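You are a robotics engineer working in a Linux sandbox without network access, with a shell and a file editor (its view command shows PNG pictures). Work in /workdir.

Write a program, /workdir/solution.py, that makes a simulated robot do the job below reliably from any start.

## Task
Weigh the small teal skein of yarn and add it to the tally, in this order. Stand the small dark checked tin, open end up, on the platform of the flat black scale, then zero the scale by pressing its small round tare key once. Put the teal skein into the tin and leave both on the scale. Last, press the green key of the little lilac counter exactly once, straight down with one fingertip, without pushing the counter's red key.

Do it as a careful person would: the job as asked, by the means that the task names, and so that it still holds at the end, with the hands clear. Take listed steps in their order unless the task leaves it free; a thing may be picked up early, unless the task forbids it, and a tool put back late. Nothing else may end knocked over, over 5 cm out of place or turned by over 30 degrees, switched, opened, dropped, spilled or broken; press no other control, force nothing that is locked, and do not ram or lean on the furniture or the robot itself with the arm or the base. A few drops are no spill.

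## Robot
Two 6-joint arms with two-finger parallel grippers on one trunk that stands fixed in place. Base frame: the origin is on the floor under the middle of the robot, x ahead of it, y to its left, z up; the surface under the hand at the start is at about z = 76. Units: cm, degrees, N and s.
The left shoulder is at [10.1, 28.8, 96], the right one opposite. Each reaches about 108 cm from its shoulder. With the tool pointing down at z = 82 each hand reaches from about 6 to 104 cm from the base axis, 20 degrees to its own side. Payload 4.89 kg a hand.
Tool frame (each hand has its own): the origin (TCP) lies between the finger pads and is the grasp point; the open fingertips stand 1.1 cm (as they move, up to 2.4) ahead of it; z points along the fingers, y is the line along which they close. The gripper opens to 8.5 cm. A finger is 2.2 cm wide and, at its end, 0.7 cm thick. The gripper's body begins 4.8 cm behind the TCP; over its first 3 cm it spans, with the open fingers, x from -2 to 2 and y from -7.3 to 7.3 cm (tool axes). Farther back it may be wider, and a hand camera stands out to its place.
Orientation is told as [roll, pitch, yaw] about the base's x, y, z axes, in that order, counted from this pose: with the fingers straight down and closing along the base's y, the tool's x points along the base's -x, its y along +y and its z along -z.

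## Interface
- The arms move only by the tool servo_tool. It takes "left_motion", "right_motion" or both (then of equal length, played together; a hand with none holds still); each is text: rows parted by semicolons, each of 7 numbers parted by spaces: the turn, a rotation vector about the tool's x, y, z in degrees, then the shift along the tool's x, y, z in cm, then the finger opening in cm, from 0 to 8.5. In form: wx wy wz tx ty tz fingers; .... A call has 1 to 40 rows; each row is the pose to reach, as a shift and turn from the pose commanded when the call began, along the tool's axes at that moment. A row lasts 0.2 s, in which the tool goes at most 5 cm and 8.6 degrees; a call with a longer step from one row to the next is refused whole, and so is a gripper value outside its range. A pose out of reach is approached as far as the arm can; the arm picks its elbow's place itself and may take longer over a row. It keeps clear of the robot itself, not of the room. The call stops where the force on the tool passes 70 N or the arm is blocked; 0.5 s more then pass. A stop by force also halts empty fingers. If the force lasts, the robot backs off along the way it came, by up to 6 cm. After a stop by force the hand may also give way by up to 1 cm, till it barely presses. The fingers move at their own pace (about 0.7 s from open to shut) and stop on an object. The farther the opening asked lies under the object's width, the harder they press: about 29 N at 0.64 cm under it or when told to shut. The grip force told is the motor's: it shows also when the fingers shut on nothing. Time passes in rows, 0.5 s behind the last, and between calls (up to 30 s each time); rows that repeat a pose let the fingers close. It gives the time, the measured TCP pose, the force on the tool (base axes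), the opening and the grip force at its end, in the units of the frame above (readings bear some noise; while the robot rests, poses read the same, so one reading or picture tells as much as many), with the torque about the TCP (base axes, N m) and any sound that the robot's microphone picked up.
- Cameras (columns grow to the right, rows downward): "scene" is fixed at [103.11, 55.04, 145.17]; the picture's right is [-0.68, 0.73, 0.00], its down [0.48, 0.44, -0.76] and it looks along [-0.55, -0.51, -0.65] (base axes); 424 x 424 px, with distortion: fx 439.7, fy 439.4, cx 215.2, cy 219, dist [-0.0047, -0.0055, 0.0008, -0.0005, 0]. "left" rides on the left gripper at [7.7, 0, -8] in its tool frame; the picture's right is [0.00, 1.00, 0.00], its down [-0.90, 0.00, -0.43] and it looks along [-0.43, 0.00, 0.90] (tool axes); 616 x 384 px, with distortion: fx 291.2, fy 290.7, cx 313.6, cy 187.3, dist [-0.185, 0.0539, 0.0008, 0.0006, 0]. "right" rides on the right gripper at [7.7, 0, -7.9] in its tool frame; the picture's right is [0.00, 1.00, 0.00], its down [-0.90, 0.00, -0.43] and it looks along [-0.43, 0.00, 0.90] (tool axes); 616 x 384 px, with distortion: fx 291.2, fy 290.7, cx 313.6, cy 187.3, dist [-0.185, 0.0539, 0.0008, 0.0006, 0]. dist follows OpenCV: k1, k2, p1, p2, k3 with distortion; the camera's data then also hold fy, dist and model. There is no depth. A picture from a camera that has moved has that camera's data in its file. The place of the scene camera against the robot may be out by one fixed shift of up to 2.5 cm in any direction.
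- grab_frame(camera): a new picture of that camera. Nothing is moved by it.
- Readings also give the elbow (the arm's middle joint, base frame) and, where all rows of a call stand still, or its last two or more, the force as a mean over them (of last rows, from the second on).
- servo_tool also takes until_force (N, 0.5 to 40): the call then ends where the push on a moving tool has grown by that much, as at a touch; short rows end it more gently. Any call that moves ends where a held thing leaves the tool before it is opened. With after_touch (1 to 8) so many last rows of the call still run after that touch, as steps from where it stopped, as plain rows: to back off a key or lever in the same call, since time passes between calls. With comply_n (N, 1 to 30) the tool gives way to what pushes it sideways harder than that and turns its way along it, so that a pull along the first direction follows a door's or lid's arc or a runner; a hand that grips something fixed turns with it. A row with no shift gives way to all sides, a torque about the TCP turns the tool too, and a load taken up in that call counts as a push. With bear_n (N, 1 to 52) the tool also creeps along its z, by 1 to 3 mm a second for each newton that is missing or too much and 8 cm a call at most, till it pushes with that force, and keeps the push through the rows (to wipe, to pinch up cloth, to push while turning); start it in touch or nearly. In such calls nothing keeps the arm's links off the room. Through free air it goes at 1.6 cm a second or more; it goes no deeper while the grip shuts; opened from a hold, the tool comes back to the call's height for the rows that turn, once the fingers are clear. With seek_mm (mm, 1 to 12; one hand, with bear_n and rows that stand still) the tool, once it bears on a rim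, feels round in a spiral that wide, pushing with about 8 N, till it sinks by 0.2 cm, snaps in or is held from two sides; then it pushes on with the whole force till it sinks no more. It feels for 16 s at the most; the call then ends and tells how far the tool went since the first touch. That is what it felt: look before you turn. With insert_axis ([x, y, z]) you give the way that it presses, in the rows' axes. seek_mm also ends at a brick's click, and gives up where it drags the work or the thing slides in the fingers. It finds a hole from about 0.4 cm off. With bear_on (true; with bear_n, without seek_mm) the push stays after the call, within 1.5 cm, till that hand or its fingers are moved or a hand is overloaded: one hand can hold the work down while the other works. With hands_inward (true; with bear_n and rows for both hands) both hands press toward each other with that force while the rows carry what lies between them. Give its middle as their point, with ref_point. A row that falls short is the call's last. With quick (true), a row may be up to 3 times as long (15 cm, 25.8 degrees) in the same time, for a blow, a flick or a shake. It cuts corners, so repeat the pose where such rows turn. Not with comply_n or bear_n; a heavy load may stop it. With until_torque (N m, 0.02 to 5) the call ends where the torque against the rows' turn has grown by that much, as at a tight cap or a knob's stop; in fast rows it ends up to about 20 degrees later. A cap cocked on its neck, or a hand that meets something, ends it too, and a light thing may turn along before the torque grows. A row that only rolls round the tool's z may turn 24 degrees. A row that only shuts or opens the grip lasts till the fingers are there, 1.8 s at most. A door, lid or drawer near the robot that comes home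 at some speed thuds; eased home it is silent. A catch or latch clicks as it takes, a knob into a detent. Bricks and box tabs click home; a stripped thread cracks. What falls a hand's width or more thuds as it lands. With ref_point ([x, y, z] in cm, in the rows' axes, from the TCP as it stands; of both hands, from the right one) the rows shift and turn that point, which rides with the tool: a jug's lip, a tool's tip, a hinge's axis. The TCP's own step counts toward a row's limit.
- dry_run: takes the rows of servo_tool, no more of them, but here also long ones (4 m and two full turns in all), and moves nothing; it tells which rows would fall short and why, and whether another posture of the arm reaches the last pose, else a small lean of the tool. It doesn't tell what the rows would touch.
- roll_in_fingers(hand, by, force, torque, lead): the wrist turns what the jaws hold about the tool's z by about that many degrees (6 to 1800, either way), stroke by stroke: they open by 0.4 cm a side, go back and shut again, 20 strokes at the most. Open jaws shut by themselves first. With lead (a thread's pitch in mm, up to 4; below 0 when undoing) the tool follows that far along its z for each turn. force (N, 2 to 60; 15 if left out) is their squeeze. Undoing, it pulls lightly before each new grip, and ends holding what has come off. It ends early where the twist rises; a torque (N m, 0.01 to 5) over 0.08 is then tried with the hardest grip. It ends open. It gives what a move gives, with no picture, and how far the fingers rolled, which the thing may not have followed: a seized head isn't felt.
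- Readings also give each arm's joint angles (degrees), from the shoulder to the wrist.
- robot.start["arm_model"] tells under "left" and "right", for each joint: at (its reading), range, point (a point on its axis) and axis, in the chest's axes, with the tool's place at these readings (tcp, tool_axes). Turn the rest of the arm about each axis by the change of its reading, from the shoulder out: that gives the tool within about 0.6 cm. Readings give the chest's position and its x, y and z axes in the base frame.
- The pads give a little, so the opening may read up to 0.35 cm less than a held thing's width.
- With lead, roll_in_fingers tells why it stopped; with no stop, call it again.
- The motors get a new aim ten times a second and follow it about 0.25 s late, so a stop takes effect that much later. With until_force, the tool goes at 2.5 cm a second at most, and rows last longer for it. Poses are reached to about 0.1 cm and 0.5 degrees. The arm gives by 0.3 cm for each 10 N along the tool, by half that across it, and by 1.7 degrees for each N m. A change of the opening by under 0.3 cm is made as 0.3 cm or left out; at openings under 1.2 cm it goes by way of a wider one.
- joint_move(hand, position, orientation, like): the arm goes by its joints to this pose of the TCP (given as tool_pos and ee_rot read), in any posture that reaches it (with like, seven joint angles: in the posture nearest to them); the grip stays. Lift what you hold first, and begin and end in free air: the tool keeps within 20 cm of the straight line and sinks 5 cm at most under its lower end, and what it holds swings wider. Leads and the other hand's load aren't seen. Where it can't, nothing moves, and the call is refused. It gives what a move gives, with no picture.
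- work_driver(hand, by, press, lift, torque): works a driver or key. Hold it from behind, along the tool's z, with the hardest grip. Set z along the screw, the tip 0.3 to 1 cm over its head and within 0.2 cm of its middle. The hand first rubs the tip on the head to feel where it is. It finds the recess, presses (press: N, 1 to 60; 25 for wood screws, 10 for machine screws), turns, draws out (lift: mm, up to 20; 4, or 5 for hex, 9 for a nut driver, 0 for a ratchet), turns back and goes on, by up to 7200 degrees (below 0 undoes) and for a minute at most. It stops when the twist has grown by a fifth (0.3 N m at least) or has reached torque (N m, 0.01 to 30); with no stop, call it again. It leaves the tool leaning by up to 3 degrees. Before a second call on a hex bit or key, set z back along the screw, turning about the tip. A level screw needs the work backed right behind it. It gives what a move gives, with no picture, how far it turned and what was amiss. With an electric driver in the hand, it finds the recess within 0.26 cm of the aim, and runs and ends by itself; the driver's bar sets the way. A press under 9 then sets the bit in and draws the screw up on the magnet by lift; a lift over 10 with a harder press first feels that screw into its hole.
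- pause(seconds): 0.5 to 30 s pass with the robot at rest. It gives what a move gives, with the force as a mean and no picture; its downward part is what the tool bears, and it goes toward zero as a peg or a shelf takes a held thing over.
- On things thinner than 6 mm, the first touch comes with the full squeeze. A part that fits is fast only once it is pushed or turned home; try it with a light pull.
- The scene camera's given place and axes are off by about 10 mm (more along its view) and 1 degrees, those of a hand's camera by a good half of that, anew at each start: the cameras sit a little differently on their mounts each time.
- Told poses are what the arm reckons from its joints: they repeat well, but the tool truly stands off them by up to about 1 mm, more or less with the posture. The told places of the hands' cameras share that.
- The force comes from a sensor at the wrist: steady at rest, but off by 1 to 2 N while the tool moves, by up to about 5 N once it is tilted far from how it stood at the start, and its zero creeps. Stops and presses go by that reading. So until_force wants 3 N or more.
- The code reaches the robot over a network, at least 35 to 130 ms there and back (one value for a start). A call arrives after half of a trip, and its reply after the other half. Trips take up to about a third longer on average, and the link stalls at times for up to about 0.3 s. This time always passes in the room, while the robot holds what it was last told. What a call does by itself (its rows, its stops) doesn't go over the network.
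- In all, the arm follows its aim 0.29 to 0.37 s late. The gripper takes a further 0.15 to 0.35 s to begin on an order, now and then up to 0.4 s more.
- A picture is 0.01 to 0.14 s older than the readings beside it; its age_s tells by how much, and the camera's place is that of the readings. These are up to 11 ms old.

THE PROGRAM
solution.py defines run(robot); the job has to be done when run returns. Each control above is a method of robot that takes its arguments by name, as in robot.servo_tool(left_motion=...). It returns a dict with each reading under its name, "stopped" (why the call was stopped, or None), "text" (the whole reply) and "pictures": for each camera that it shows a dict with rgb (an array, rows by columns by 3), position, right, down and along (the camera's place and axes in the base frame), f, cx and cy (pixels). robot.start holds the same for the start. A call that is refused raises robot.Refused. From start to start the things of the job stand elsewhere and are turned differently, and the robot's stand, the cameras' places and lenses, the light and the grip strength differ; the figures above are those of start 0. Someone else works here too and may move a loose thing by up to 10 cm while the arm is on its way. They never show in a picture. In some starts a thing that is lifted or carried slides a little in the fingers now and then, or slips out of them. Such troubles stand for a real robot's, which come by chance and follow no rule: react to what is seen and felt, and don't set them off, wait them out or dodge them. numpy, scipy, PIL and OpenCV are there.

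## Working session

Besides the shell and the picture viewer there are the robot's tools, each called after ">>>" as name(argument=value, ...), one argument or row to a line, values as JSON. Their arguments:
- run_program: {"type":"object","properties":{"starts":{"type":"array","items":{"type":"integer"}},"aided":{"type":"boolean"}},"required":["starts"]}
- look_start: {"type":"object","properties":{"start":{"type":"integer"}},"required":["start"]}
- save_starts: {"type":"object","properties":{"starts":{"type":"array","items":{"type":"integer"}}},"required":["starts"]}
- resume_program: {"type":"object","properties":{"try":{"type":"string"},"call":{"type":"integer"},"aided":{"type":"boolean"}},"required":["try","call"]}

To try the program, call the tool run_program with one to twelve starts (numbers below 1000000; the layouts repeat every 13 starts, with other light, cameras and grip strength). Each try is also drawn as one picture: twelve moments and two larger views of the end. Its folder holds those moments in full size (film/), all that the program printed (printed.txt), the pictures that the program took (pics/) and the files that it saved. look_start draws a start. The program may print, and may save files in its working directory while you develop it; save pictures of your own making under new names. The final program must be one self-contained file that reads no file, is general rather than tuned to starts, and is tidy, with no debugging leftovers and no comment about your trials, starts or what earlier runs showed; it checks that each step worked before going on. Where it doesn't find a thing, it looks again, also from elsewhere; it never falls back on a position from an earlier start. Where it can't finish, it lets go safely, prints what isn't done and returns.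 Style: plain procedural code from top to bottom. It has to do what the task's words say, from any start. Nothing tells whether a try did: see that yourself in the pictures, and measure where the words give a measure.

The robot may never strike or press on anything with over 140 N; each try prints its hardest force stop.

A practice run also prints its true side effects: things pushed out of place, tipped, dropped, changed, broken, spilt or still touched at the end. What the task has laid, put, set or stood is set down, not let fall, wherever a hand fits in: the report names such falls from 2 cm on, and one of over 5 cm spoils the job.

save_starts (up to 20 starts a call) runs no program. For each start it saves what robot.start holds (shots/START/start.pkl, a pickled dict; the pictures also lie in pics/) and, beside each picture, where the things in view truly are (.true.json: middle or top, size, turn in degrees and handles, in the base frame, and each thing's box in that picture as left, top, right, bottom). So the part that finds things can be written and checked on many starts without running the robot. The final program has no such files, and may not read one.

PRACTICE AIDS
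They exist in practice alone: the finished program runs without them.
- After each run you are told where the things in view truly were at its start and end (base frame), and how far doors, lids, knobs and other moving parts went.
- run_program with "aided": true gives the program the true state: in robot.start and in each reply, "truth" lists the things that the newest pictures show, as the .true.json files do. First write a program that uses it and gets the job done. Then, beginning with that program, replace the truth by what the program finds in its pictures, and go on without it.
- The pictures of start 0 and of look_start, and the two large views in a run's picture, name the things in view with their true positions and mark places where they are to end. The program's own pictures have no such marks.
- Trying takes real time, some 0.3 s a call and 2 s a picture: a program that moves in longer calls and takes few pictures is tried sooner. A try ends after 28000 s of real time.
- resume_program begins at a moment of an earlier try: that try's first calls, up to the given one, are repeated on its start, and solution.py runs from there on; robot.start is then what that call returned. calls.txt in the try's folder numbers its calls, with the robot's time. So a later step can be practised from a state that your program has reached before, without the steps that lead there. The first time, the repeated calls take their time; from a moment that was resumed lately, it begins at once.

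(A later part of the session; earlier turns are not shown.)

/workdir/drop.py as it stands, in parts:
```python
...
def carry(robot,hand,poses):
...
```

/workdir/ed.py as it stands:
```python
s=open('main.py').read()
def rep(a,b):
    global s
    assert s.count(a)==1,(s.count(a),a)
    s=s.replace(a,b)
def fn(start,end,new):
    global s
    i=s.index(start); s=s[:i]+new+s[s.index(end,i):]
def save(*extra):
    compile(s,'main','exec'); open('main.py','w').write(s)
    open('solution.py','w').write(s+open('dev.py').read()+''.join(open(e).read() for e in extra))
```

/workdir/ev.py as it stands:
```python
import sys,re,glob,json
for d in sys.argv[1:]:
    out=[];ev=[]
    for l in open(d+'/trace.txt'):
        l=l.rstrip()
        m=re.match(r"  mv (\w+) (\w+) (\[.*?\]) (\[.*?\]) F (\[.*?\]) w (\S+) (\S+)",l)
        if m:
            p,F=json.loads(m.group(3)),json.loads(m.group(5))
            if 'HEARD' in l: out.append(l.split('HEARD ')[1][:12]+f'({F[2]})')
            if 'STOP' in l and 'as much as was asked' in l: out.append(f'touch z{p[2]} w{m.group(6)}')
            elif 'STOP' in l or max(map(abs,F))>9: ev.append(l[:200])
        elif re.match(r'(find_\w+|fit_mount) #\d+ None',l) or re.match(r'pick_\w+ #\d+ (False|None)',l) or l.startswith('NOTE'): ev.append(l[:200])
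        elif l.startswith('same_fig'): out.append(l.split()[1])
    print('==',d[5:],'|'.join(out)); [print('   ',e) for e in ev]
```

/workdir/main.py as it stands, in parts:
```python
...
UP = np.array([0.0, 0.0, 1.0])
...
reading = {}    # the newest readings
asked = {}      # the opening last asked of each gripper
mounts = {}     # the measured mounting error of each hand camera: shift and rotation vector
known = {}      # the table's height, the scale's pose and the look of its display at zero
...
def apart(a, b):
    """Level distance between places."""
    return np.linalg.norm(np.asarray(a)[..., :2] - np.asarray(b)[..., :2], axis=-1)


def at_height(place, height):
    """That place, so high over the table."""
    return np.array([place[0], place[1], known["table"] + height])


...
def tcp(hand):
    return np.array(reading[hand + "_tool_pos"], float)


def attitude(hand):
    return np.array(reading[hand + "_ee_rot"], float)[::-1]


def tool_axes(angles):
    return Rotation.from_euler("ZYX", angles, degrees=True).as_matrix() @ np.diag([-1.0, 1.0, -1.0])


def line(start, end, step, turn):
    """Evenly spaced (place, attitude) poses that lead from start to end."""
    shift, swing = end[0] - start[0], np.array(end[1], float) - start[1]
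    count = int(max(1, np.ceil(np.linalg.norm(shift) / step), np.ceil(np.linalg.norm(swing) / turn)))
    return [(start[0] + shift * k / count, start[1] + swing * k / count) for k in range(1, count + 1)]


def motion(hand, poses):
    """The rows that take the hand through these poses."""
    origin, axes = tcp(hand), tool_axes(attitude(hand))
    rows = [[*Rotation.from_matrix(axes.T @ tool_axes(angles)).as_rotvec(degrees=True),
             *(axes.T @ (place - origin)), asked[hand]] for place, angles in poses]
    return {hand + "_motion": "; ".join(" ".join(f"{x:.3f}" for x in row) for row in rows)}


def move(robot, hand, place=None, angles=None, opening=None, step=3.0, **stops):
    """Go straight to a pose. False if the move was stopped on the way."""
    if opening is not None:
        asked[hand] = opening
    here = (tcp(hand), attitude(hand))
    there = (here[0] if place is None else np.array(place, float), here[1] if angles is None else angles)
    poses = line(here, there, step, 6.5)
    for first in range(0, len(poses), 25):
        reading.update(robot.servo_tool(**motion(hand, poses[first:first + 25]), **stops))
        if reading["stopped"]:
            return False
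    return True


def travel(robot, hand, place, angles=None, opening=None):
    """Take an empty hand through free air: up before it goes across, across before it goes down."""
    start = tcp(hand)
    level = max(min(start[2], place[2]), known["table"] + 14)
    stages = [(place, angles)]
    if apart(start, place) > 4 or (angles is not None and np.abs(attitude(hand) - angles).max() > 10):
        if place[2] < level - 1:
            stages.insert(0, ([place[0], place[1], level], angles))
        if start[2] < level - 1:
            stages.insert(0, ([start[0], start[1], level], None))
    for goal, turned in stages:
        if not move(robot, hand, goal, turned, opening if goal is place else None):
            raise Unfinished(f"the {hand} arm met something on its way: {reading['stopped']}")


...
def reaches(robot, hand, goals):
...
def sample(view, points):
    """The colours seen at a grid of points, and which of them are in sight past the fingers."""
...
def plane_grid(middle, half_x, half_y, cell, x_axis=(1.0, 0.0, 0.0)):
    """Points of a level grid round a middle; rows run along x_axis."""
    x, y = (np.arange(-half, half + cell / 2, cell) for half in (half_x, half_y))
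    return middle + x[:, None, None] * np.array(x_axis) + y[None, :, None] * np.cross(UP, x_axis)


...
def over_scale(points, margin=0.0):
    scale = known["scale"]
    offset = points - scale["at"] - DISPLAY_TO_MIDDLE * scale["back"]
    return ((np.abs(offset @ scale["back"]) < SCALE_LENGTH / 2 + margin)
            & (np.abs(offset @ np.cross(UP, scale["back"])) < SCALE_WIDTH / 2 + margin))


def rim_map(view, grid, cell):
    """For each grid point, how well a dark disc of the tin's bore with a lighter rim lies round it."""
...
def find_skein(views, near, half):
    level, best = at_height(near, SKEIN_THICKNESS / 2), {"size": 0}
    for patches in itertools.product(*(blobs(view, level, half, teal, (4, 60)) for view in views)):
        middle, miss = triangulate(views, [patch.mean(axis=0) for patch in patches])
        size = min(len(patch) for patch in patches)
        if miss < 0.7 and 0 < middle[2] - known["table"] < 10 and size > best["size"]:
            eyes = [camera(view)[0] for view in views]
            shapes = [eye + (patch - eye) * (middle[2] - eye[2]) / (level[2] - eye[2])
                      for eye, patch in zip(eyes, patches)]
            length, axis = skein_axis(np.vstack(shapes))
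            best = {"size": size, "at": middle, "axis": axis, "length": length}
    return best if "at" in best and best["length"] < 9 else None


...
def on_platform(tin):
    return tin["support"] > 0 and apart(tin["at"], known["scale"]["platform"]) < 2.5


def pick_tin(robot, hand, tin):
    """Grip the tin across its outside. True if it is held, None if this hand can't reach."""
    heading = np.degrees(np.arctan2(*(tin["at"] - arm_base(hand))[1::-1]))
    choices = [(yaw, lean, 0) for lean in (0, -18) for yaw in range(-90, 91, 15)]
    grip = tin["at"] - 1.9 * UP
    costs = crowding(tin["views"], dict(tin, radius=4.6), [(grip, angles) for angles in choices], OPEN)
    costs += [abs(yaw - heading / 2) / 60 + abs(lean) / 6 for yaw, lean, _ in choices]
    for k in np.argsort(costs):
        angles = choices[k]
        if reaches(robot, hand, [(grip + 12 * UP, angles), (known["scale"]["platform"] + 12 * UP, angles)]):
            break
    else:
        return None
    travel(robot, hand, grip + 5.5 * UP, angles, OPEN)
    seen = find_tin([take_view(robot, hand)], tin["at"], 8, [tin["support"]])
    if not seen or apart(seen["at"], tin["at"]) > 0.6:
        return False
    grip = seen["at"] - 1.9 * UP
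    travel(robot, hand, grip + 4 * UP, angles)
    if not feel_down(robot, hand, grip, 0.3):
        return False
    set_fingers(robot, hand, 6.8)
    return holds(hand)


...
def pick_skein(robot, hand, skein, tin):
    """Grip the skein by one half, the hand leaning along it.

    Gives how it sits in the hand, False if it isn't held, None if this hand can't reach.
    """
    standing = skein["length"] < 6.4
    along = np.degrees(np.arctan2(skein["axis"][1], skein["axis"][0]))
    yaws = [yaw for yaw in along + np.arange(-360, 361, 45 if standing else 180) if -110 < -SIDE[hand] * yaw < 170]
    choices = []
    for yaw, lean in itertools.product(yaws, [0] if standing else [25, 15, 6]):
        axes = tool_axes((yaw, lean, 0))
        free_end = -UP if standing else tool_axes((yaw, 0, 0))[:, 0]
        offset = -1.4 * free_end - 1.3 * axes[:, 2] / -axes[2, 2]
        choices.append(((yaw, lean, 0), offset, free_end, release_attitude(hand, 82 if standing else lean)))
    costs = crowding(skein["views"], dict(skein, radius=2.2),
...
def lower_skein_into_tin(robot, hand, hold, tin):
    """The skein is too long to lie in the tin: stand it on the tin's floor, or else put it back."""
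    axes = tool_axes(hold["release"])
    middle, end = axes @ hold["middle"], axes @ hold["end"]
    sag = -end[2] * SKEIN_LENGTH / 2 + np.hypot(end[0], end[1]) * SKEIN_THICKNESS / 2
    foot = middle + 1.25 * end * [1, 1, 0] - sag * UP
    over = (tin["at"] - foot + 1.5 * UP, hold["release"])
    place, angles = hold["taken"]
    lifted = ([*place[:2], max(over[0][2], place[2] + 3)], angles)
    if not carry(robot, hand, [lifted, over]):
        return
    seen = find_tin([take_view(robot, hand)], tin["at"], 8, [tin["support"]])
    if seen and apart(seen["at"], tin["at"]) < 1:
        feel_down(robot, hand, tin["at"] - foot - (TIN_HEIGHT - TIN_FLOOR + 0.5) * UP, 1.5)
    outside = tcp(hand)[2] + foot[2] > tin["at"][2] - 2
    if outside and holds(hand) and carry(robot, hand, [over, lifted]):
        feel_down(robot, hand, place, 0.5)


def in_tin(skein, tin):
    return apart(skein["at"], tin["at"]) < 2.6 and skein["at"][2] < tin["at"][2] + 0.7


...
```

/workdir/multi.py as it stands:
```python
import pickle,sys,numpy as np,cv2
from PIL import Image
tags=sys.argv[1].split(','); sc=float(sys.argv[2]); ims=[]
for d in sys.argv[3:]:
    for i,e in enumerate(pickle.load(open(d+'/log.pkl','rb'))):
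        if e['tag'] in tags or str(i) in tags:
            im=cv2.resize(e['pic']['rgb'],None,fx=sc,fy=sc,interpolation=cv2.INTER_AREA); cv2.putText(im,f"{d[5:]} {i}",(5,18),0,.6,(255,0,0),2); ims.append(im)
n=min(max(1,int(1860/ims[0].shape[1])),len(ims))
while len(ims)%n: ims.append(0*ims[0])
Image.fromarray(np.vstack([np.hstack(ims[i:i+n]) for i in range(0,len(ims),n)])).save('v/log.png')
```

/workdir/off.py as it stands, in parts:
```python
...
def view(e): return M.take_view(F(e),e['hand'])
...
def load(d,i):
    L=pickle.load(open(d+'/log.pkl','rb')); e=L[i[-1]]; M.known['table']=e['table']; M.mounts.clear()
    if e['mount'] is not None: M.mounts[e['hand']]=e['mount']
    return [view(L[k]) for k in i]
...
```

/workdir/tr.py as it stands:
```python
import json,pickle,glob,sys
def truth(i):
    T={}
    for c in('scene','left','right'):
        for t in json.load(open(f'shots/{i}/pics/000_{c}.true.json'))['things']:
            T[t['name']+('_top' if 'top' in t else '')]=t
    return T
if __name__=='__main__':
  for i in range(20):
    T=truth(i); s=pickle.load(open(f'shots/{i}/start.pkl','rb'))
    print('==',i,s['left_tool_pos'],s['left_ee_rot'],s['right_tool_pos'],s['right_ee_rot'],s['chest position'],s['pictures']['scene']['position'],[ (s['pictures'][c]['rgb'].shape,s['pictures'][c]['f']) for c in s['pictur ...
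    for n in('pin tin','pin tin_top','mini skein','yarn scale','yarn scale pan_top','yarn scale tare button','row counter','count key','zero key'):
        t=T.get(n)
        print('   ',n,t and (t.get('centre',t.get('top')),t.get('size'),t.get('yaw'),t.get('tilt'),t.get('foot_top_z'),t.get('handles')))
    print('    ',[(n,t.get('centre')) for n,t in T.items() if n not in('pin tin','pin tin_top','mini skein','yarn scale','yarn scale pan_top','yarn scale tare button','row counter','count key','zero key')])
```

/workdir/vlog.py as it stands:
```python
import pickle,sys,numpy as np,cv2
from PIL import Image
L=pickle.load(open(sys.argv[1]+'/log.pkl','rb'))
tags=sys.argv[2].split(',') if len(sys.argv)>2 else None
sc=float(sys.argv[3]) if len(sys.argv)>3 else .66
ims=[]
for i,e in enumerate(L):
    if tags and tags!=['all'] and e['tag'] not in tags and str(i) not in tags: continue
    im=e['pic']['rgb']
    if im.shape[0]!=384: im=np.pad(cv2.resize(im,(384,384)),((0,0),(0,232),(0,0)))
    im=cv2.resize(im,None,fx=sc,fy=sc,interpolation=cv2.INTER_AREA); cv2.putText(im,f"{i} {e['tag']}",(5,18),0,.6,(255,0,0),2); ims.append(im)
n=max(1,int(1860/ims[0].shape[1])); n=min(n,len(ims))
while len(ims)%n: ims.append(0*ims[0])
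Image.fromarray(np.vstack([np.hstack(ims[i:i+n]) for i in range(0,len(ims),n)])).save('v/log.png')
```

```bash
cd /workdir && python ev.py runs/010_* | cut -c1-230; tail -8 runs/010_start4/trace.txt | cut -c1-250; tail -4 runs/010_start4/calls.txt | cut -c1-330; for s in 0 1 2 3 5 6 8 9 11; do echo -- $s; sed -n '/NOTE/,$p' runs/010_start$s/trace.txt | grep -E "^find_$([ $s -lt 2 ] && echo tin || echo skein)" | head -2 | cut -c1-200; done
```

```text
== 010_start0 touch z80.68 w7.63|0.256|click(5.5)|0.996|touch z84.12 w2.32|0.205|click(4.1)|0.627
    NOTE dropped ('tin', (-3, 10.0))
    pick_tin #22 False
== 010_start1 touch z80.37 w7.59|0.254|click(6.3)|0.996|touch z84.12 w2.39|0.213|click(4.0)|0.612
    NOTE dropped ('tin', (-3, 11.6))
    pick_tin #22 False
== 010_start11 touch z80.46 w7.53|0.251|click(5.2)|0.994|touch z80.06 w5.2|touch z80.06 w5.2|touch z80.06 w5.2|touch z84.34 w2.4|0.215|click(4.5)|0.673
    find_tin #17 None TRUE [54.4, 20.5, 78.2] yaw -161.0 tilt 0
    pick_tin #17 False
    NOTE dropped ('lay', (0, 10.3), 0)
== 010_start2 touch z80.4 w7.48|0.255|click(6.6)|0.996|touch z84.0 w2.41|0.21|click(4.0)|0.657
    NOTE dropped ('frac', 0.6)
== 010_start3 touch z80.43 w7.41|0.25|click(5.6)|0.99|touch z84.08 w2.36|0.21|click(3.8)|0.637
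    NOTE dropped ('frac', 0.85)
== 010_start4 touch z80.41 w7.55|0.24|click(3.8)|0.995|touch z81.21 w2.4
      mv push_key right [66.4, -5.32, 80.2] [-0.1, -0.1, 0.0] F [-2.0, -0.6, 9.4] w 0.0 15.1 t 117.7
== 010_start5 touch z80.49 w7.6|0.247|click(4.4)|0.998|touch z85.05 w2.75|0.21|click(4.6)|0.612
    pick_tin #17 False
      mv push_key right [61.36, -17.14, 80.23] [-0.2, -0.3, 0.8] F [-2.4, -0.9, 9.6] w 0.0 26.0 t 125.0
      mv feel_down right [54.03, 14.3, 83.69] [-1.3, -57.4, 91.2] F [0.3, -5.7, 0.7] w 2.4 13.1 t 178.3 STOP stopped in row 4 (right hand): the arm was blocked (forearm on something outside); the commande
      mv feel_down right [54.13, 14.5, 83.75] [-3.0, -57.7, 92.9] F [0.3, -6.1, 0.7] w 2.4 13.2 t 179.9 STOP stopped in row 6 (right hand): the arm was blocked (forearm on something outside); the commande
      mv feel_down right [54.25, 14.66, 83.88] [-4.9, -57.9, 94.7] F [0.7, -6.1, 0.8] w 2.4 13.0 t 181.5 STOP stopped in row 6 (right hand): the arm was blocked (forearm on something outside); the command
    NOTE dropped ('stand',)
== 010_start6 touch z80.43 w7.29|0.237|click(4.7)|0.993|touch z84.02 w2.46|0.201|click(3.3)|0.593
      mv carry right [59.11, 6.51, 82.8] [0.2, 0.0, 30.1] F [0.7, 0.9, 0.1] w 6.79 0.0 t 84.5 STOP stopped in row 6 (right hand): the held thing left the tool; the commanded pose is now the measured one
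    NOTE dropped ('lay', (0, 5.7), 0)
== 010_start8 touch z80.37 w7.28|0.246|click(5.0)|0.998|touch z83.72 w2.48|touch z83.61 w2.48|touch z83.54 w2.48|touch z83.97 w5.21|touch z83.61 w5.21|touch z83.31 w5.21|touch z83.9 w2.48|0.219|click(5.7)|0.663
    NOTE dropped ('lay', (-5.7, 0), 90)
    pick_skein #38 False
== 010_start9 touch z80.34 w7.56|0.248|click(7.5)|0.99|touch z84.91 w2.48|0.199|click(4.3)|0.602
    NOTE dropped ('rim', 1.3)
pick_skein #33 {'middle': ([1.29, 0.  , 2.06]), 'end': ([ 0.91, -0.  ,  0.42]), 'release': (90.0, -57, 0), 'taken': (([52.23, 16.08, 78.85]), ((58.91021495280937), 25, 0))} 
  mv carry right [52.21, 16.11, 89.51] [0.1, 25.1, 59.5] F [-0.7, -0.4, 1.8] w 2.4 12.2 t 160.6  
  mv carry right [70.65, 4.7, 89.52] [0.0, 24.6, 17.6] F [-1.3, 0.0, 1.7] w 2.4 12.8 t 163.7  
  mv feel_down right [71.47, 4.02, 88.92] [0.1, 24.3, 17.6] F [-1.6, 0.4, 2.0] w 2.4 12.4 t 165.7  
  mv let_go right [71.48, 3.99, 81.49] [0.1, 24.4, 17.6] F [-1.4, -0.7, 2.2] w 2.4 12.8 t 171.5  
  mv let_go right [71.44, 4.06, 81.21] [0.1, 24.4, 17.7] F [-1.0, -0.5, 2.4] w 2.4 12.3 t 172.7 STOP stopped in row 3 (right hand): the force on the tool changed by as much as was asked; the commanded pose now l 
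  mv set_fingers right [71.44, 4.05, 81.21] [0.0, 24.4, 17.6] F [-0.8, -0.1, 1.9] w 5.04 0.0 t 174.2  
  mv let_go right [71.3, 3.93, 90.59] [0.1, 23.9, 17.6] F [-1.2, -0.4, 2.0] w 5.04 0.1 t 175.8  
137 171.5 s servo_tool
138 172.7 s servo_tool
139 174.2 s servo_tool
140 175.8 s servo_tool
-- 0
find_tin #21 {'score': 0.41, 'at': ([74.24,  7.96, 80.5 ]), 'support': 0.0} TRUE [73.8, 7.4, 79.3] yaw 11.0 tilt 17
find_tin #22 {'score': 0.39, 'at': ([73.92,  8.9 , 80.5 ]), 'support': 0.0} TRUE [73.8, 7.4, 79.3] yaw 11.0 tilt 17
-- 1
find_tin #21 {'score': 0.42, 'at': ([63.9 ,  2.35, 80.48]), 'support': 0.0} TRUE [63.7, 1.6, 79.2] yaw -110.0 tilt 16
find_tin #22 {'score': 0.38, 'at': ([63.34,  3.11, 80.48]), 'support': 0.0} TRUE [63.7, 1.6, 79.2] yaw -110.0 tilt 16
-- 2
find_skein #37 {'size': 6566.0, 'at': ([62.31,  2.29, 79.23]), 'axis': ([0.18, 0.98, 0.  ]), 'length': 7.5} TRUE [62.3, 2.3, 79.4] yaw 78.0 tilt 0
find_skein #43 {'size': 5442.0, 'at': ([71.92, -1.12, 82.42]), 'axis': ([-0.99, -0.14,  0.  ]), 'length': 4.78} TRUE [71.8, -1.1, 81.6] yaw 89.0 tilt 90
-- 3
find_skein #37 {'size': 5796.0, 'at': ([59.05, -3.38, 79.77]), 'axis': ([-0.95,  0.31,  0.  ]), 'length': 7.09} TRUE [59.0, -3.4, 79.5] yaw 164.0 tilt 90
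find_skein #43 {'size': 5270.0, 'at': ([66.6 , -5.8 , 82.83]), 'axis': ([-0.56,  0.83,  0.  ]), 'length': 4.09} TRUE [66.8, -5.8, 81.6] yaw 62.0 tilt 90
-- 5
find_skein #40 {'size': 4027.0, 'at': ([54.77, 15.39, 79.9 ]), 'axis': ([-0.92, -0.4 ,  0.  ]), 'length': 4.97} TRUE [54.6, 15.5, 79.4] yaw 2.0 tilt 90
find_skein #46 {'size': 5157.0, 'at': ([ 71.9 , -11.57,  82.32]), 'axis': ([-1.  ,  0.09,  0.  ]), 'length': 4.74} TRUE [71.8, -11.5, 81.6] yaw -39.0 tilt 90
-- 6
find_skein #42 {'size': 6522.0, 'at': ([71.55, -0.08, 79.58]), 'axis': ([-1.  , -0.03,  0.  ]), 'length': 7.52} TRUE [71.7, -0.1, 79.4] yaw 0.0 tilt 0
find_skein #48 {'size': 5391.0, 'at': ([71.85, -7.05, 82.4 ]), 'axis': ([-1.  ,  0.06,  0.  ]), 'length': 4.96} TRUE [71.7, -7.0, 81.6] yaw 71.0 tilt 90
-- 8
find_skein #37 {'size': 6811.0, 'at': ([ 66.28, -16.57,  79.06]), 'axis': ([0.01, 1.  , 0.  ]), 'length': 7.55} TRUE [66.2, -16.5, 79.4] yaw -92.0 tilt 0
find_skein #42 {'size': 6783.0, 'at': ([ 66.25, -16.57,  79.11]), 'axis': ([0., 1., 0.]), 'length': 7.55} TRUE [66.2, -16.5, 79.4] yaw -92.0 tilt 0
-- 9
find_skein #37 {'size': 4004.0, 'at': ([ 70.41, -11.28,  82.73]), 'axis': ([-0.24,  0.97,  0.  ]), 'length': 4.21} TRUE [70.5, -11.4, 81.6] yaw 169.0 tilt 90
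-- 11
find_skein #40 {'size': 5459.0, 'at': ([68.71,  8.75, 77.74]), 'axis': ([-1.  , -0.02,  0.  ]), 'length': 7.37} TRUE [68.8, 8.7, 77.6] yaw -180.0 tilt 0
find_skein #46 {'size': 5561.0, 'at': ([71.86, -1.88, 82.39]), 'axis': ([-1.  , -0.09,  0.  ]), 'length': 4.96} TRUE [71.7, -1.9, 81.6] yaw 49.0 tilt 90
```

```bash
cd /workdir && python - <<'E'
import pickle,numpy as np
np.set_printoptions(precision=2,suppress=True)
s=pickle.load(open('shots/0/start.pkl','rb'))
for h in('right','left'):
    m=s['arm_model'][h]
    for k,v in m.items(): print(h,k,np.array(v).tolist())
E
ls runs/010_start5/film runs/007_start7/film; grep "blocked" runs/010_start5/trace.txt | head -1 | cut -c100-
```

```text
right at [13.72, 4.51, 0.0, 92.44, 96.89, 89.94, 13.73]
right range [[-170.0, 170.0], [-95.0, 112.0], [0.0, 0.0], [2.0, 164.0], [-66.0, 273.0], [-170.0, 170.0], [-175.0, 175.0]]
right point [[6.0, -42.0, 0.0], [2.73, -28.59, 0.0], [2.73, -28.59, 0.0], [9.08, -40.53, 42.37], [46.88, -31.3, 37.62], [43.87, -18.96, 37.62], [53.57, -16.58, 27.61]]
right axis [[0.0, 0.0, 1.0], [-0.2371, 0.9715, 0.0], [0.0, 0.0, 0.0], [-0.2371, 0.9715, 0.0], [0.2371, -0.9715, 0.0], [-0.9715, -0.2371, 0.0011], [-0.0013, 0.0007, -1.0]]
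right slides [False, False, False, False, False, False, False]
right tcp [53.55, -16.57, 13.41]
right tool_axes [[-1.0, 0.0001, 0.0013], [0.0001, 1.0, 0.0007], [-0.0013, 0.0007, -1.0]]
left at [-17.03, 2.36, 0.0, 95.72, 98.08, 90.02, -17.08]
left range [[-170.0, 170.0], [-95.0, 112.0], [0.0, 0.0], [2.0, 164.0], [-66.0, 273.0], [-170.0, 170.0], [-175.0, 175.0]]
left point [[6.0, 42.0, 0.0], [10.04, 28.81, 0.0], [10.04, 28.81, 0.0], [7.88, 41.84, 42.46], [44.99, 53.21, 36.96], [48.71, 41.07, 36.96], [58.27, 44.0, 26.96]]
left axis [[0.0, 0.0, -1.0], [-0.2929, 0.9561, 0.0], [0.0, 0.0, 0.0], [-0.2929, 0.9561, 0.0], [0.2929, -0.9561, 0.0], [0.9561, 0.2929, 0.0], [0.0001, -0.0003, 1.0]]
left slides [False, False, False, False, False, False, False]
left tcp [58.27, 44.01, 12.75]
left tool_axes [[-1.0, 0.0008, 0.0001], [0.0008, 1.0, 0.0003], [-0.0001, 0.0003, -1.0]]
runs/007_start7/film:
00_0s.png
01_17s.png
02_36s.png
03_56s.png
04_76s.png
05_95s.png
06_119s.png
07_141s.png
08_166s.png
09_207s.png
10_243s.png
11_285s.png

runs/010_start5/film:
00_0s.png
01_17s.png
02_41s.png
03_62s.png
04_79s.png
05_104s.png
06_123s.png
07_156s.png
08_190s.png
09_224s.png
10_278s.png
11_315s.png
 STOP stopped in row 4 (right hand): the arm was blocked (forearm on something outside); the commanded pose is now t 
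```

```bash
cd /workdir && cat > ik.py <<'E'
import pickle,numpy as np,main as M
from scipy.spatial.transform import Rotation as R
from scipy.optimize import least_squares
np.set_printoptions(precision=1,suppress=True,linewidth=200)
S=pickle.load(open('shots/0/start.pkl','rb'))
def fk(h,q):
    m=S['arm_model'][h]; P=np.array(m['point']+[m['tcp']],float)+[0,0,96]; A=np.array(m['axis'],float); T=np.array(m['tool_axes']).T
    for i in range(7):
        r=R.from_rotvec(A[i]*np.radians(q[i]-m['at'][i])).as_matrix()
        P[i+1:]=(P[i+1:]-P[i])@r.T+P[i]; A[i+1:]=A[i+1:]@r.T; T=r@T
    return P,T
def ik(h,p,a):
    q=np.array(S['arm_model'][h]['at']); p0=fk(h,q)[0][-1]
    for s in np.linspace(.2,1,5):
        def f(q):
            P,T=fk(h,q); return np.r_[P[-1]-(p0+s*(np.array(p)-p0)),20*R.from_matrix(T.T@M.tool_axes(np.array(a)*s)).as_rotvec(),q[2]]
        r=least_squares(f,q); q=r.x
    return q,fk(h,q)[0],r.cost
if __name__=='__main__':
  for h,p,a in[('right',(54,14.3,83.7),(90,-57,0)),('right',(66.8,-10.9,84),(90,-57,0)),('right',(66.8,-6.7,84),(90,-57,0)),('right',(71.8,-17.5,84),(90,-57,0)),('right',(71.8,-2,84),(90,-57,0)),('right',(76.8,-.7,84),(90,-57,0)),('right',(71.8,-2,84),(90,-60,0)),('right',(71.8,-2,84),(90,-50,0)),('left',(71.8,-4,84),(-90,-57,0)),('left',(76.8,1,84),(-90,-57,0)),('left',(76.8,-10,84),(-90,-57,0))]:
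    q,P,c=ik(h,p,a); print(h,p,a,'q',q,'elbow',P[3],'forearm end',P[4],'w2',P[5],'flange',P[6],round(c,3))
E
python ik.py; python - <<'E'
from tr import truth
T={}
for i in (2,15,11): 
    for n,t in truth(i).items():
        if 'size' in t and 'top' not in t and n not in T: T[n]=t; print(i,n,t['centre'],t['size'],t.get('yaw'))
E
python multi.py 0 1.5 runs/010_start2
```

```text
right (54, 14.3, 83.7) (90, -57, 0) q [ 24.   45.9   0.  104.3 182.2  40.  -50.8] elbow [ 33.6 -29.  125.6] forearm end [ 51.4 -21.   91.6] w2 [46.3 -9.4 91.6] flange [54.   2.4 91.4] 0.0
right (66.8, -10.9, 84) (90, -57, 0) q [ -2.5  38.8   0.  104.  139.1  33.1 -94.5] elbow [ 32.7 -42.4 129.1] forearm end [ 56.3 -43.5  97.8] w2 [ 56.8 -30.8  97.8] flange [ 66.8 -22.8  91.7] 0.0
right (66.8, -6.7, 84) (90, -57, 0) q [  1.5  40.8  -0.  102.5 145.6  33.  -87.2] elbow [ 33.7 -40.6 128.2] forearm end [ 57.1 -40.   96.8] w2 [ 56.8 -27.3  96.8] flange [ 66.8 -18.6  91.7] 0.0
right (71.8, -17.5, 84) (90, -57, 0) q [  -8.1   41.3    0.    95.7  124.8   33.9 -104.6] elbow [ 33.9 -45.2 127.9] forearm end [ 60.3 -49.   99.3] w2 [ 62.1 -36.4  99.3] flange [ 71.8 -29.4  91.7] 0.0
right (71.8, -2, 84) (90, -57, 0) q [  5.4  47.3   0.   90.7 146.2  33.4 -80.1] elbow [ 37.  -38.4 124.8] forearm end [ 63.1 -35.9  95.7] w2 [ 62.  -23.2  95.7] flange [ 71.8 -13.9  91.7] 0.0
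right (76.8, -0.7, 84) (90, -57, 0) q [  6.1  52.5  -0.   79.7 141.4  33.5 -78.9] elbow [ 39.4 -37.7 121.9] forearm end [ 68.3 -34.7  95.6] w2 [ 67.  -22.   95.6] flange [ 76.8 -12.6  91.7] 0.0
right (71.8, -2, 84) (90, -60, 0) q [  4.9  48.2  -0.   91.  147.6  30.4 -80.3] elbow [ 37.5 -38.6 124.3] forearm end [ 63.  -36.5  94.6] w2 [ 61.9 -23.8  94.6] flange [ 71.8 -14.3  91.1] 0.0
right (71.8, -2, 84) (90, -50, 0) q [  6.9  45.4  -0.   89.5 143.1  40.5 -79.3] elbow [ 36.  -37.7 125.8] forearm end [ 63.5 -34.3  98.1] w2 [ 62.  -21.7  98.1] flange [ 71.8 -12.9  93.1] 0.0
left (71.8, -4, 84) (-90, -57, 0) q [ 10.4  50.5  -0.   86.1 152.2  34.4 -71.4] elbow [ 38.1  35.4 123. ] forearm end [64.6 30.5 94.5] w2 [62.3 18.  94.5] flange [71.8  7.9 91.7] 0.0
left (76.8, 1, 84) (-90, -57, 0) q [  5.8  52.3  -0.   79.9 141.1  33.5 -79.4] elbow [ 39.4  37.9 122. ] forearm end [68.3 34.9 95.6] w2 [67.  22.3 95.6] flange [76.8 12.9 91.7] 0.0
left (76.8, -10, 84) (-90, -57, 0) q [ 14.2  58.8   0.   69.7 149.1  35.6 -65.1] elbow [ 41.1  32.4 118. ] forearm end [70.8 24.9 93.7] w2 [67.7 12.6 93.7] flange [76.8  1.9 91.7] 0.0
2 pin tin [54.3, 27.0, 78.2] [7.6, 7.6, 4.5] -87.0
2 mini skein [46.1, 1.3, 77.6] [6.8, 3.4, 3.3] 55.0
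2 yarn scale [70.0, -1.1, 76.9] [17.0, 22.0, 1.8] -90.0
2 yarn ball [52.0, 40.0, 79.9] [10.0, 10.0, 7.8] -145.0
2 row counter [68.3, 30.9, 77.1] [8.4, 7.5, 2.2] -90.0
15 crochet hook [70.3, 18.9, 76.5] [1.2, 14.6, 1.1] -80.0
```

View /workdir/v/log.png

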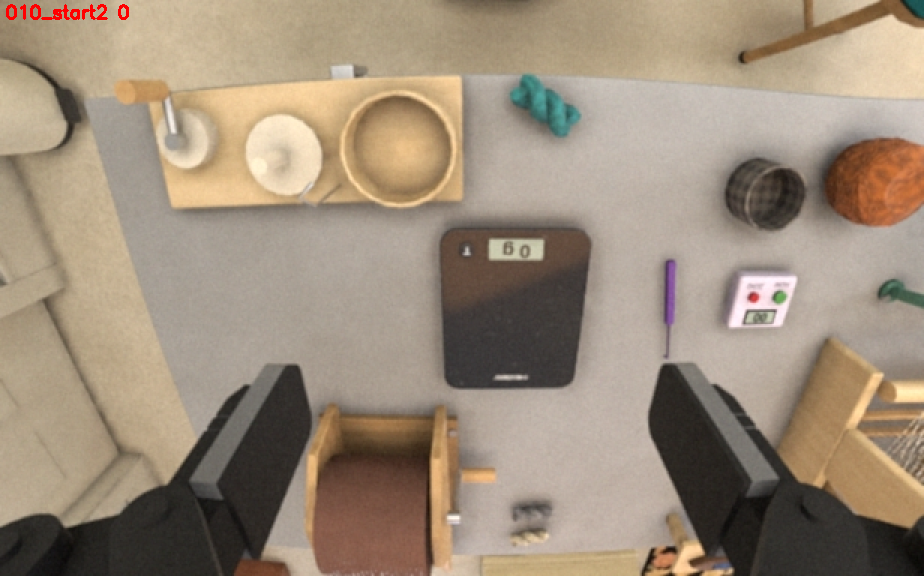

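```bash
cd /workdir && for s in 0 1; do sed -n '/NOTE/,/push_key/p' runs/010_start$s/trace.txt | grep -v -E "look_from|find_scale|zero_scale|same_f" | head -24 | cut -c1-150; echo; done; sed -n '/NOTE/,/count_once/p' runs/010_start8/trace.txt | grep -E "^pick_skein|^find_tin|set_fingers|feel" | cut -c1-170 | head -20; python vlog.py runs/010_start0 20,21,22,25 0.75
```

```text
NOTE dropped ('tin', (-3, 10.0))
  mv set_fingers right [73.76, 5.98, 82.94] [0.3, -0.1, 29.8] F [-0.9, 0.2, -0.1] w 8.47 0.1 t 86.3  
  mv stand_tin_on_scale right [73.69, 6.03, 90.0] [0.3, -0.1, 29.8] F [-0.2, 0.6, -0.3] w 8.47 0.0 t 87.7  
find_tin #21 {'score': 0.41, 'at': ([74.24,  7.96, 80.5 ]), 'support': 0.0} TRUE [73.8, 7.4, 79.3] yaw 11.0 tilt 17
  mv pick_tin right [74.17, 7.94, 90.04] [-0.3, 0.1, 74.8] F [-0.2, 0.5, 0.3] w 8.47 0.1 t 102.5  
  mv pick_tin right [74.26, 8.02, 84.11] [0.2, -0.2, 74.8] F [-0.4, 0.3, 0.4] w 8.47 0.1 t 103.7  
find_tin #22 {'score': 0.39, 'at': ([73.92,  8.9 , 80.5 ]), 'support': 0.0} TRUE [73.8, 7.4, 79.3] yaw 11.0 tilt 17
pick_tin #22 False 
  mv set_fingers right [74.26, 8.02, 84.12] [0.1, -0.3, 74.8] F [-0.6, 0.2, 0.3] w 8.47 0.0 t 105.8  
  mv stand_tin_on_scale right [74.26, 8.02, 89.98] [0.1, -0.3, 74.8] F [0.0, 0.3, -0.4] w 8.47 0.0 t 107.0  
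find_tin #24 {'score': 0.41, 'at': ([74.2 ,  7.96, 80.5 ]), 'support': 0.0} TRUE [73.8, 7.4, 79.3] yaw 11.0 tilt 17
  mv pick_tin right [74.22, 7.98, 90.03] [0.1, 0.1, 60.2] F [-0.2, -0.1, 0.1] w 8.47 0.0 t 117.4  
  mv pick_tin right [74.22, 7.99, 84.06] [0.1, 0.1, 60.1] F [0.1, 0.3, 0.5] w 8.47 0.0 t 118.5  
find_tin #25 {'score': 0.43, 'at': ([74.54,  7.82, 80.5 ]), 'support': 0.0} TRUE [73.8, 7.4, 79.3] yaw 11.0 tilt 17
  mv pick_tin right [74.54, 7.77, 82.57] [0.0, -0.4, 60.1] F [-0.2, 0.6, 0.5] w 8.47 0.0 t 120.7  
  mv feel_down right [74.53, 7.8, 78.77] [-0.3, -0.4, 60.1] F [-0.7, 0.3, 3.1] w 8.53 1.1 t 124.7  
  mv set_fingers right [74.62, 7.86, 78.93] [-0.6, -0.2, 59.8] F [1.0, 2.1, 6.2] w 7.68 27.7 t 126.8  
pick_tin #25 True 
  mv carry right [74.54, 7.81, 82.84] [-0.2, -0.1, 59.7] F [-0.2, 0.1, -0.8] w 7.68 28.1 t 128.1  
  mv carry right [76.91, -3.99, 83.12] [-0.1, -0.2, 59.7] F [0.0, 0.9, -0.2] w 7.68 28.0 t 130.1  
  mv feel_down right [76.93, -3.98, 80.68] [-0.1, -0.1, 59.7] F [0.1, 0.8, -0.1] w 7.63 27.4 t 133.1 STOP stopped in row 12 (right hand): the force on
  mv set_fingers right [76.92, -3.98, 80.68] [-0.1, -0.1, 59.7] F [-0.1, 0.5, 0.3] w 8.53 0.1 t 134.3  
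  mv stand_tin_on_scale right [76.9, -3.98, 90.11] [-0.2, -0.1, 59.7] F [0.1, 0.7, -0.6] w 8.53 0.0 t 135.8  
find_tin #29 {'score': 0.57, 'at': ([76.21, -4.82, 82.3 ]), 'support': 1.8} TRUE [76.2, -4.7, 80.0] yaw 8.0 tilt 0

NOTE dropped ('tin', (-3, 11.6))
  mv set_fingers right [63.78, 1.62, 82.78] [0.3, 0.1, 30.2] F [-0.1, 0.2, 0.1] w 8.49 0.0 t 86.4  
  mv stand_tin_on_scale right [63.79, 1.68, 90.03] [0.3, 0.0, 30.2] F [0.3, -0.5, 0.3] w 8.49 0.1 t 87.8  
find_tin #21 {'score': 0.42, 'at': ([63.9 ,  2.35, 80.48]), 'support': 0.0} TRUE [63.7, 1.6, 79.2] yaw -110.0 tilt 16
  mv pick_tin right [63.94, 2.34, 90.0] [-0.2, -0.1, 75.0] F [0.0, 0.1, 0.5] w 8.49 0.1 t 102.6  
  mv pick_tin right [63.86, 2.37, 84.04] [-0.1, 0.1, 75.0] F [0.1, -0.4, 0.2] w 8.49 0.1 t 103.7  
find_tin #22 {'score': 0.38, 'at': ([63.34,  3.11, 80.48]), 'support': 0.0} TRUE [63.7, 1.6, 79.2] yaw -110.0 tilt 16
pick_tin #22 False 
  mv set_fingers right [63.87, 2.35, 84.05] [-0.1, 0.1, 75.0] F [-0.3, -0.5, 0.2] w 8.49 0.0 t 105.9  
  mv stand_tin_on_scale right [63.9, 2.34, 90.03] [-0.1, 0.1, 75.0] F [0.4, -0.7, -0.7] w 8.49 0.1 t 107.0  
find_tin #24 {'score': 0.44, 'at': ([63.87,  2.35, 80.48]), 'support': 0.0} TRUE [63.7, 1.6, 79.2] yaw -110.0 tilt 16
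  mv pick_tin right [63.86, 2.36, 90.01] [0.2, -0.2, 75.3] F [0.3, -0.7, -0.3] w 8.49 0.0 t 117.7  
  mv pick_tin right [63.92, 2.3, 84.09] [-0.3, 0.3, 74.8] F [0.4, -0.6, 0.8] w 8.49 0.0 t 118.8  
find_tin #25 {'score': 0.38, 'at': ([64.09,  1.97, 80.48]), 'support': 0.0} TRUE [63.7, 1.6, 79.2] yaw -110.0 tilt 16
  mv pick_tin right [64.04, 1.93, 82.58] [0.2, -0.2, 75.2] F [0.6, -0.3, 0.4] w 8.49 0.1 t 121.0  
  mv feel_down right [64.09, 1.99, 78.57] [0.2, -0.1, 75.1] F [0.3, -0.5, 0.2] w 8.49 0.2 t 124.9  
  mv set_fingers right [64.1, 1.99, 78.59] [0.1, 0.0, 75.1] F [0.5, -0.9, -0.1] w 7.59 27.4 t 126.4  
pick_tin #25 True 
  mv carry right [64.12, 1.99, 82.8] [0.1, 0.0, 75.1] F [0.2, -0.7, -0.8] w 7.59 27.4 t 127.7  
  mv carry right [66.73, -9.94, 82.79] [0.1, -0.1, 75.1] F [0.3, -0.5, -0.4] w 7.59 28.1 t 129.8  
  mv feel_down right [66.74, -9.92, 80.37] [0.1, -0.1, 75.1] F [0.3, -0.9, 0.9] w 7.59 27.5 t 132.7 STOP stopped in row 12 (right hand): the force on 
  mv set_fingers right [66.73, -9.91, 80.38] [0.1, -0.1, 75.1] F [0.4, -0.6, 0.1] w 8.49 0.1 t 134.0  
  mv stand_tin_on_scale right [66.74, -9.96, 89.97] [0.1, -0.1, 75.1] F [-0.2, -0.9, -0.3] w 8.49 0.0 t 135.5  
find_tin #29 {'score': 0.53, 'at': ([ 66.08, -10.88,  82.28]), 'support': 1.8} TRUE [66.1, -11.0, 80.0] yaw -113.0 tilt 0

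  mv set_fingers right [66.06, -14.59, 83.56] [0.1, 25.0, 89.8] F [0.0, 0.3, -0.7] w 4.59 0.1 t 183.3  
find_tin #35 {'score': 0.54, 'at': ([ 72.76, -16.75,  82.27]), 'support': 1.8} TRUE [72.9, -16.8, 80.0] yaw 172.0 tilt 0
  mv set_fingers right [66.3, -14.53, 85.37] [-0.2, 25.3, 89.6] F [0.7, 0.4, 0.2] w 5.21 0.0 t 206.8  
  mv feel_down right [66.34, -14.58, 83.97] [-0.2, 25.3, 89.6] F [1.0, 0.3, -0.6] w 5.21 0.1 t 209.1 STOP stopped in row 8 (right hand): the force on the tool changed by 
  mv feel_down right [66.32, -14.56, 83.61] [-0.2, 25.3, 89.6] F [0.6, -0.1, -0.7] w 5.21 0.1 t 210.6 STOP stopped in row 4 (right hand): the force on the tool changed by
  mv feel_down right [66.33, -14.53, 83.31] [-0.2, 25.3, 89.6] F [1.0, -0.4, -0.5] w 5.21 0.1 t 212.0 STOP stopped in row 4 (right hand): the force on the tool changed by
pick_skein #38 False 
  mv set_fingers right [66.33, -14.54, 83.34] [-0.2, 25.3, 89.6] F [0.8, -0.2, -0.5] w 5.21 0.1 t 213.0  
find_tin #40 {'score': 0.52, 'at': ([ 73.48, -16.99,  82.27]), 'support': 1.8} TRUE [73.6, -17.1, 80.0] yaw 173.0 tilt 0
  mv set_fingers right [66.3, -14.55, 85.39] [0.1, 25.0, 90.1] F [0.5, 0.2, -0.3] w 5.21 0.0 t 236.8  
  mv feel_down right [66.32, -14.55, 80.44] [0.1, 25.0, 90.1] F [0.2, -0.3, 0.3] w 5.21 0.1 t 241.6  
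  mv set_fingers right [66.33, -14.53, 80.49] [0.1, 25.0, 90.1] F [0.2, 0.2, 2.2] w 2.48 9.6 t 243.0  
pick_skein #43 {'middle': ([1.27, 0.  , 2.06]), 'end': ([0.91, 0.  , 0.42]), 'release': (90.0, -57, 0), 'taken': (([ 66.32, -14.55,  80.44]), ((89.83143404350922), 25, 0)
find_tin #44 {'score': 0.65, 'at': ([ 73.52, -17.13,  82.27]), 'support': 1.8} TRUE [73.6, -17.1, 80.0] yaw 173.0 tilt 0
  mv feel_down right [73.55, -17.81, 83.9] [0.2, -56.8, 89.8] F [-1.1, -1.5, -0.2] w 2.48 9.6 t 255.3 STOP stopped in row 25 (right hand): the force on the tool changed b
  mv set_fingers right [73.55, -17.82, 83.9] [0.2, -56.8, 89.8] F [-1.4, -1.9, -1.0] w 4.59 0.1 t 256.7  
find_tin #46 {'score': 0.6, 'at': ([ 73.54, -17.05,  82.27]), 'support': 1.8} TRUE [73.6, -17.1, 80.0] yaw 173.0 tilt 0
```

View /workdir/v/log.png

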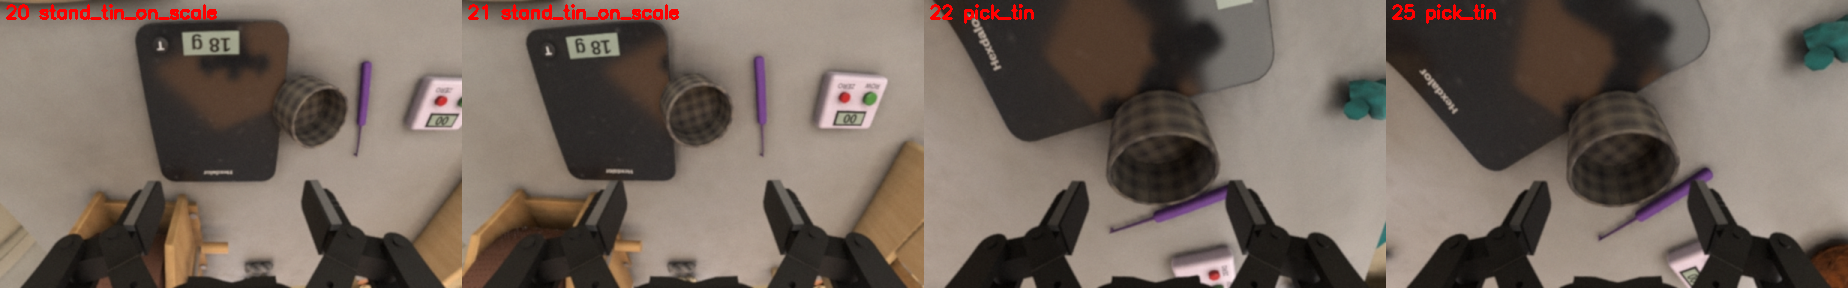

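```bash
cd /workdir && python - <<'E'
from ed import *
fn('def move(','def travel(','''def move(robot, hand, place, angles=None, opening=None, step=3.0, **stops):
    """Go straight to a pose, as far as the arm reaches. False if the move was stopped on the way."""
    if opening is not None:
        asked[hand] = opening
    here = (tcp(hand), attitude(hand))
    poses = line(here, (np.array(place, float), here[1] if angles is None else angles), step, 6.5)
    for first in range(0, len(poses), 30):
        rows = poses[first:first + 30]
        reading.update(robot.servo_tool(**motion(hand, rows), **stops))
        if reading["stopped"]:
            return False
        if np.linalg.norm(tcp(hand) - rows[-1][0]) > 1.5 or np.linalg.norm(attitude(hand) - rows[-1][1]) > 2:
            break
    return True


''')
rep('''    if not seen or apart(seen["at"], tin["at"]) > 0.6:
''','''    if not seen or apart(seen["at"], tin["at"]) > 1.5:
''')
rep('''    lifted = ([*place[:2], max(over[0][2], place[2] + 3)], angles)
    if not carry(robot, hand, [lifted, over]):
''','''    nearer = place + (tin["at"] - place) * max(1 - 16 / apart(tin["at"], place), 0)
    way = [(place + 3 * UP, angles), ([*nearer[:2], max(over[0][2], place[2] + 3)], angles), over]
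    if not carry(robot, hand, way):
''')
rep('carry(robot, hand, [over, lifted])','carry(robot, hand, way[::-1])')
rep('''best = {"size": size, "at": middle, "axis": axis, "length": length}
    return best if "at" in best and best["length"] < 9 else None''','''if length < 9:
                best = {"size": size, "at": middle, "axis": axis, "on_end": length < 6.3}
    return best if "at" in best else None''')
rep('''    standing = skein["length"] < 6.4
''','''    standing = skein["on_end"]
''')
rep('''    return apart(skein["at"], tin["at"]) < 2.6 and skein["at"][2] < tin["at"][2] + 0.7
''','''    """Inside, not across the rim. On end the skein seems higher than it is, as the tin hides its foot."""
    over_rim = skein["at"][2] - tin["at"][2]
    return apart(skein["at"], tin["at"]) < 2.8 and over_rim < (1.5 if skein["on_end"] else 0.6)
''')
rep('''apart(tin["at"], known["scale"]["platform"]) < 2.5''','''apart(tin["at"], known["scale"]["platform"]) < 3''')
save()
E
cat > t2.py <<'E'
from off import *
from multiprocessing import Pool
def job(d):
    cv2.setNumThreads(1)
    L=pickle.load(open(d+'/log.pkl','rb')); out={k:[] for k in('disp','skein','green','red','table')}; fp=[];tp=[]
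    for i,e in enumerate(L):
        T=e['truth']
        if e['mount'] is None or e['tag']=='lower_skein_into_tin': continue
        M.known['table']=e['table']; M.mounts[e['hand']]=e['mount']; v=view(e)
        tare=np.array(T['yarn scale tare button']['centre']); disp=tare+[0,5.5,-.1]
        M.known['scale']={'at':disp,'back':np.array([1.,0,0])}
        for k,p,h in(('disp',disp+[0,-2.5,0],.25),('skein',np.array(T['mini skein']['centre']),.6),('green',np.array(T['count key']['centre'])+[0,0,.3],.3),('red',np.array(T['zero key']['centre'])+[0,0,.3],.25),('table',disp+[0,26,-1.8],.3)):
            c,s=M.sample(v,M.plane_grid(p,h,h,h/3))
            if s.all() and not(k=='skein' and (p[2]>80 or e['tag'] not in('search','put_skein_in_tin','pick_skein'))):
                r,g,b=np.median(c,axis=(0,1)); out[k].append([r/g,g,b/g])
        if e['tag'] in('search','stand_tin_on_scale') and L[i-1]['tag']==e['tag'] and L[i-1]['hand']==e['hand'] and abs(L[i-1]['pic']['tcp'][0]-v['tcp'][0])<1:
            half=45 if e['tag']=='search' else 18; cell=half/300; t=np.array(T['pin tin']['centre'])
            for sup in(0,1.8):
                g=M.plane_grid(M.at_height((61,3) if half==45 else t,sup+4.5),half,half,cell)
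                m=np.mean([M.rim_map(w,g,cell) for w in(v,view(L[i-1]))],axis=0)*(M.over_scale(g)==(sup>0))
                far=M.apart(g,t)>6; fp.append((m*far).max())
                if (t[2]>79.5)==(sup>0): tp.append((m*~far).max())
    return d,{k:np.array(x) for k,x in out.items()},max(fp),min(tp)
if __name__=='__main__':
    R=Pool(4).map(job,sorted(sum([glob.glob(a) for a in sys.argv[1:]],[])))
    for k in R[0][1]:
        a=np.vstack([r[1][k] for r in R if len(r[1][k])]); print(k,'r/g,g,b/g',*[np.percentile(a,q,axis=0).round(3).tolist() for q in(0,2,50,98,100)])
    print('fp',np.sort([r[2] for r in R])); print('tp',np.sort([r[3] for r in R]))
E
nproc; time python t2.py 'runs/00[789]*' | sed -E 's/([0-9]\.[0-9]{3})[0-9]+/\1/g'
```

```text
2
disp r/g,g,b/g [0.893, 0.906, 0.907] [0.897, 1.021, 0.912] [0.920, 1.129, 0.933] [0.958, 1.274, 0.958] [0.963, 1.343, 0.964]
skein r/g,g,b/g [0.460, 0.463, 0.962] [0.469, 0.538, 0.981] [0.497, 0.693, 1.024] [0.536, 0.834, 1.052] [0.547, 0.859, 1.054]
green r/g,g,b/g [0.564, 0.800, 0.488] [0.568, 0.824, 0.497] [0.598, 0.939, 0.524] [0.661, 0.996, 0.602] [0.735, 1.008, 0.745]
red r/g,g,b/g [1.039, 0.210, 0.930] [2.137, 0.308, 0.944] [3.227, 0.368, 1.059] [3.859, 0.541, 1.118] [4.039, 0.745, 1.144]
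table r/g,g,b/g [0.982, 0.231, 0.882] [0.986, 0.802, 0.967] [1.001, 1.019, 1.0] [1.036, 1.108, 1.016] [1.110, 1.159, 1.032]
fp [0.2  0.21 0.21 0.21 0.22 0.22 0.23 0.23 0.23 0.23 0.23 0.23 0.23 0.24 0.24 0.24 0.24 0.25 0.25 0.25 0.25 0.26 0.28 0.29]
tp [0.29 0.31 0.32 0.37 0.41 0.42 0.43 0.43 0.45 0.45 0.46 0.47 0.47 0.47 0.48 0.48 0.48 0.5  0.5  0.51 0.51 0.52 0.52 0.53]
real	1m19.080s
user	2m21.266s
sys	0m13.818s
```

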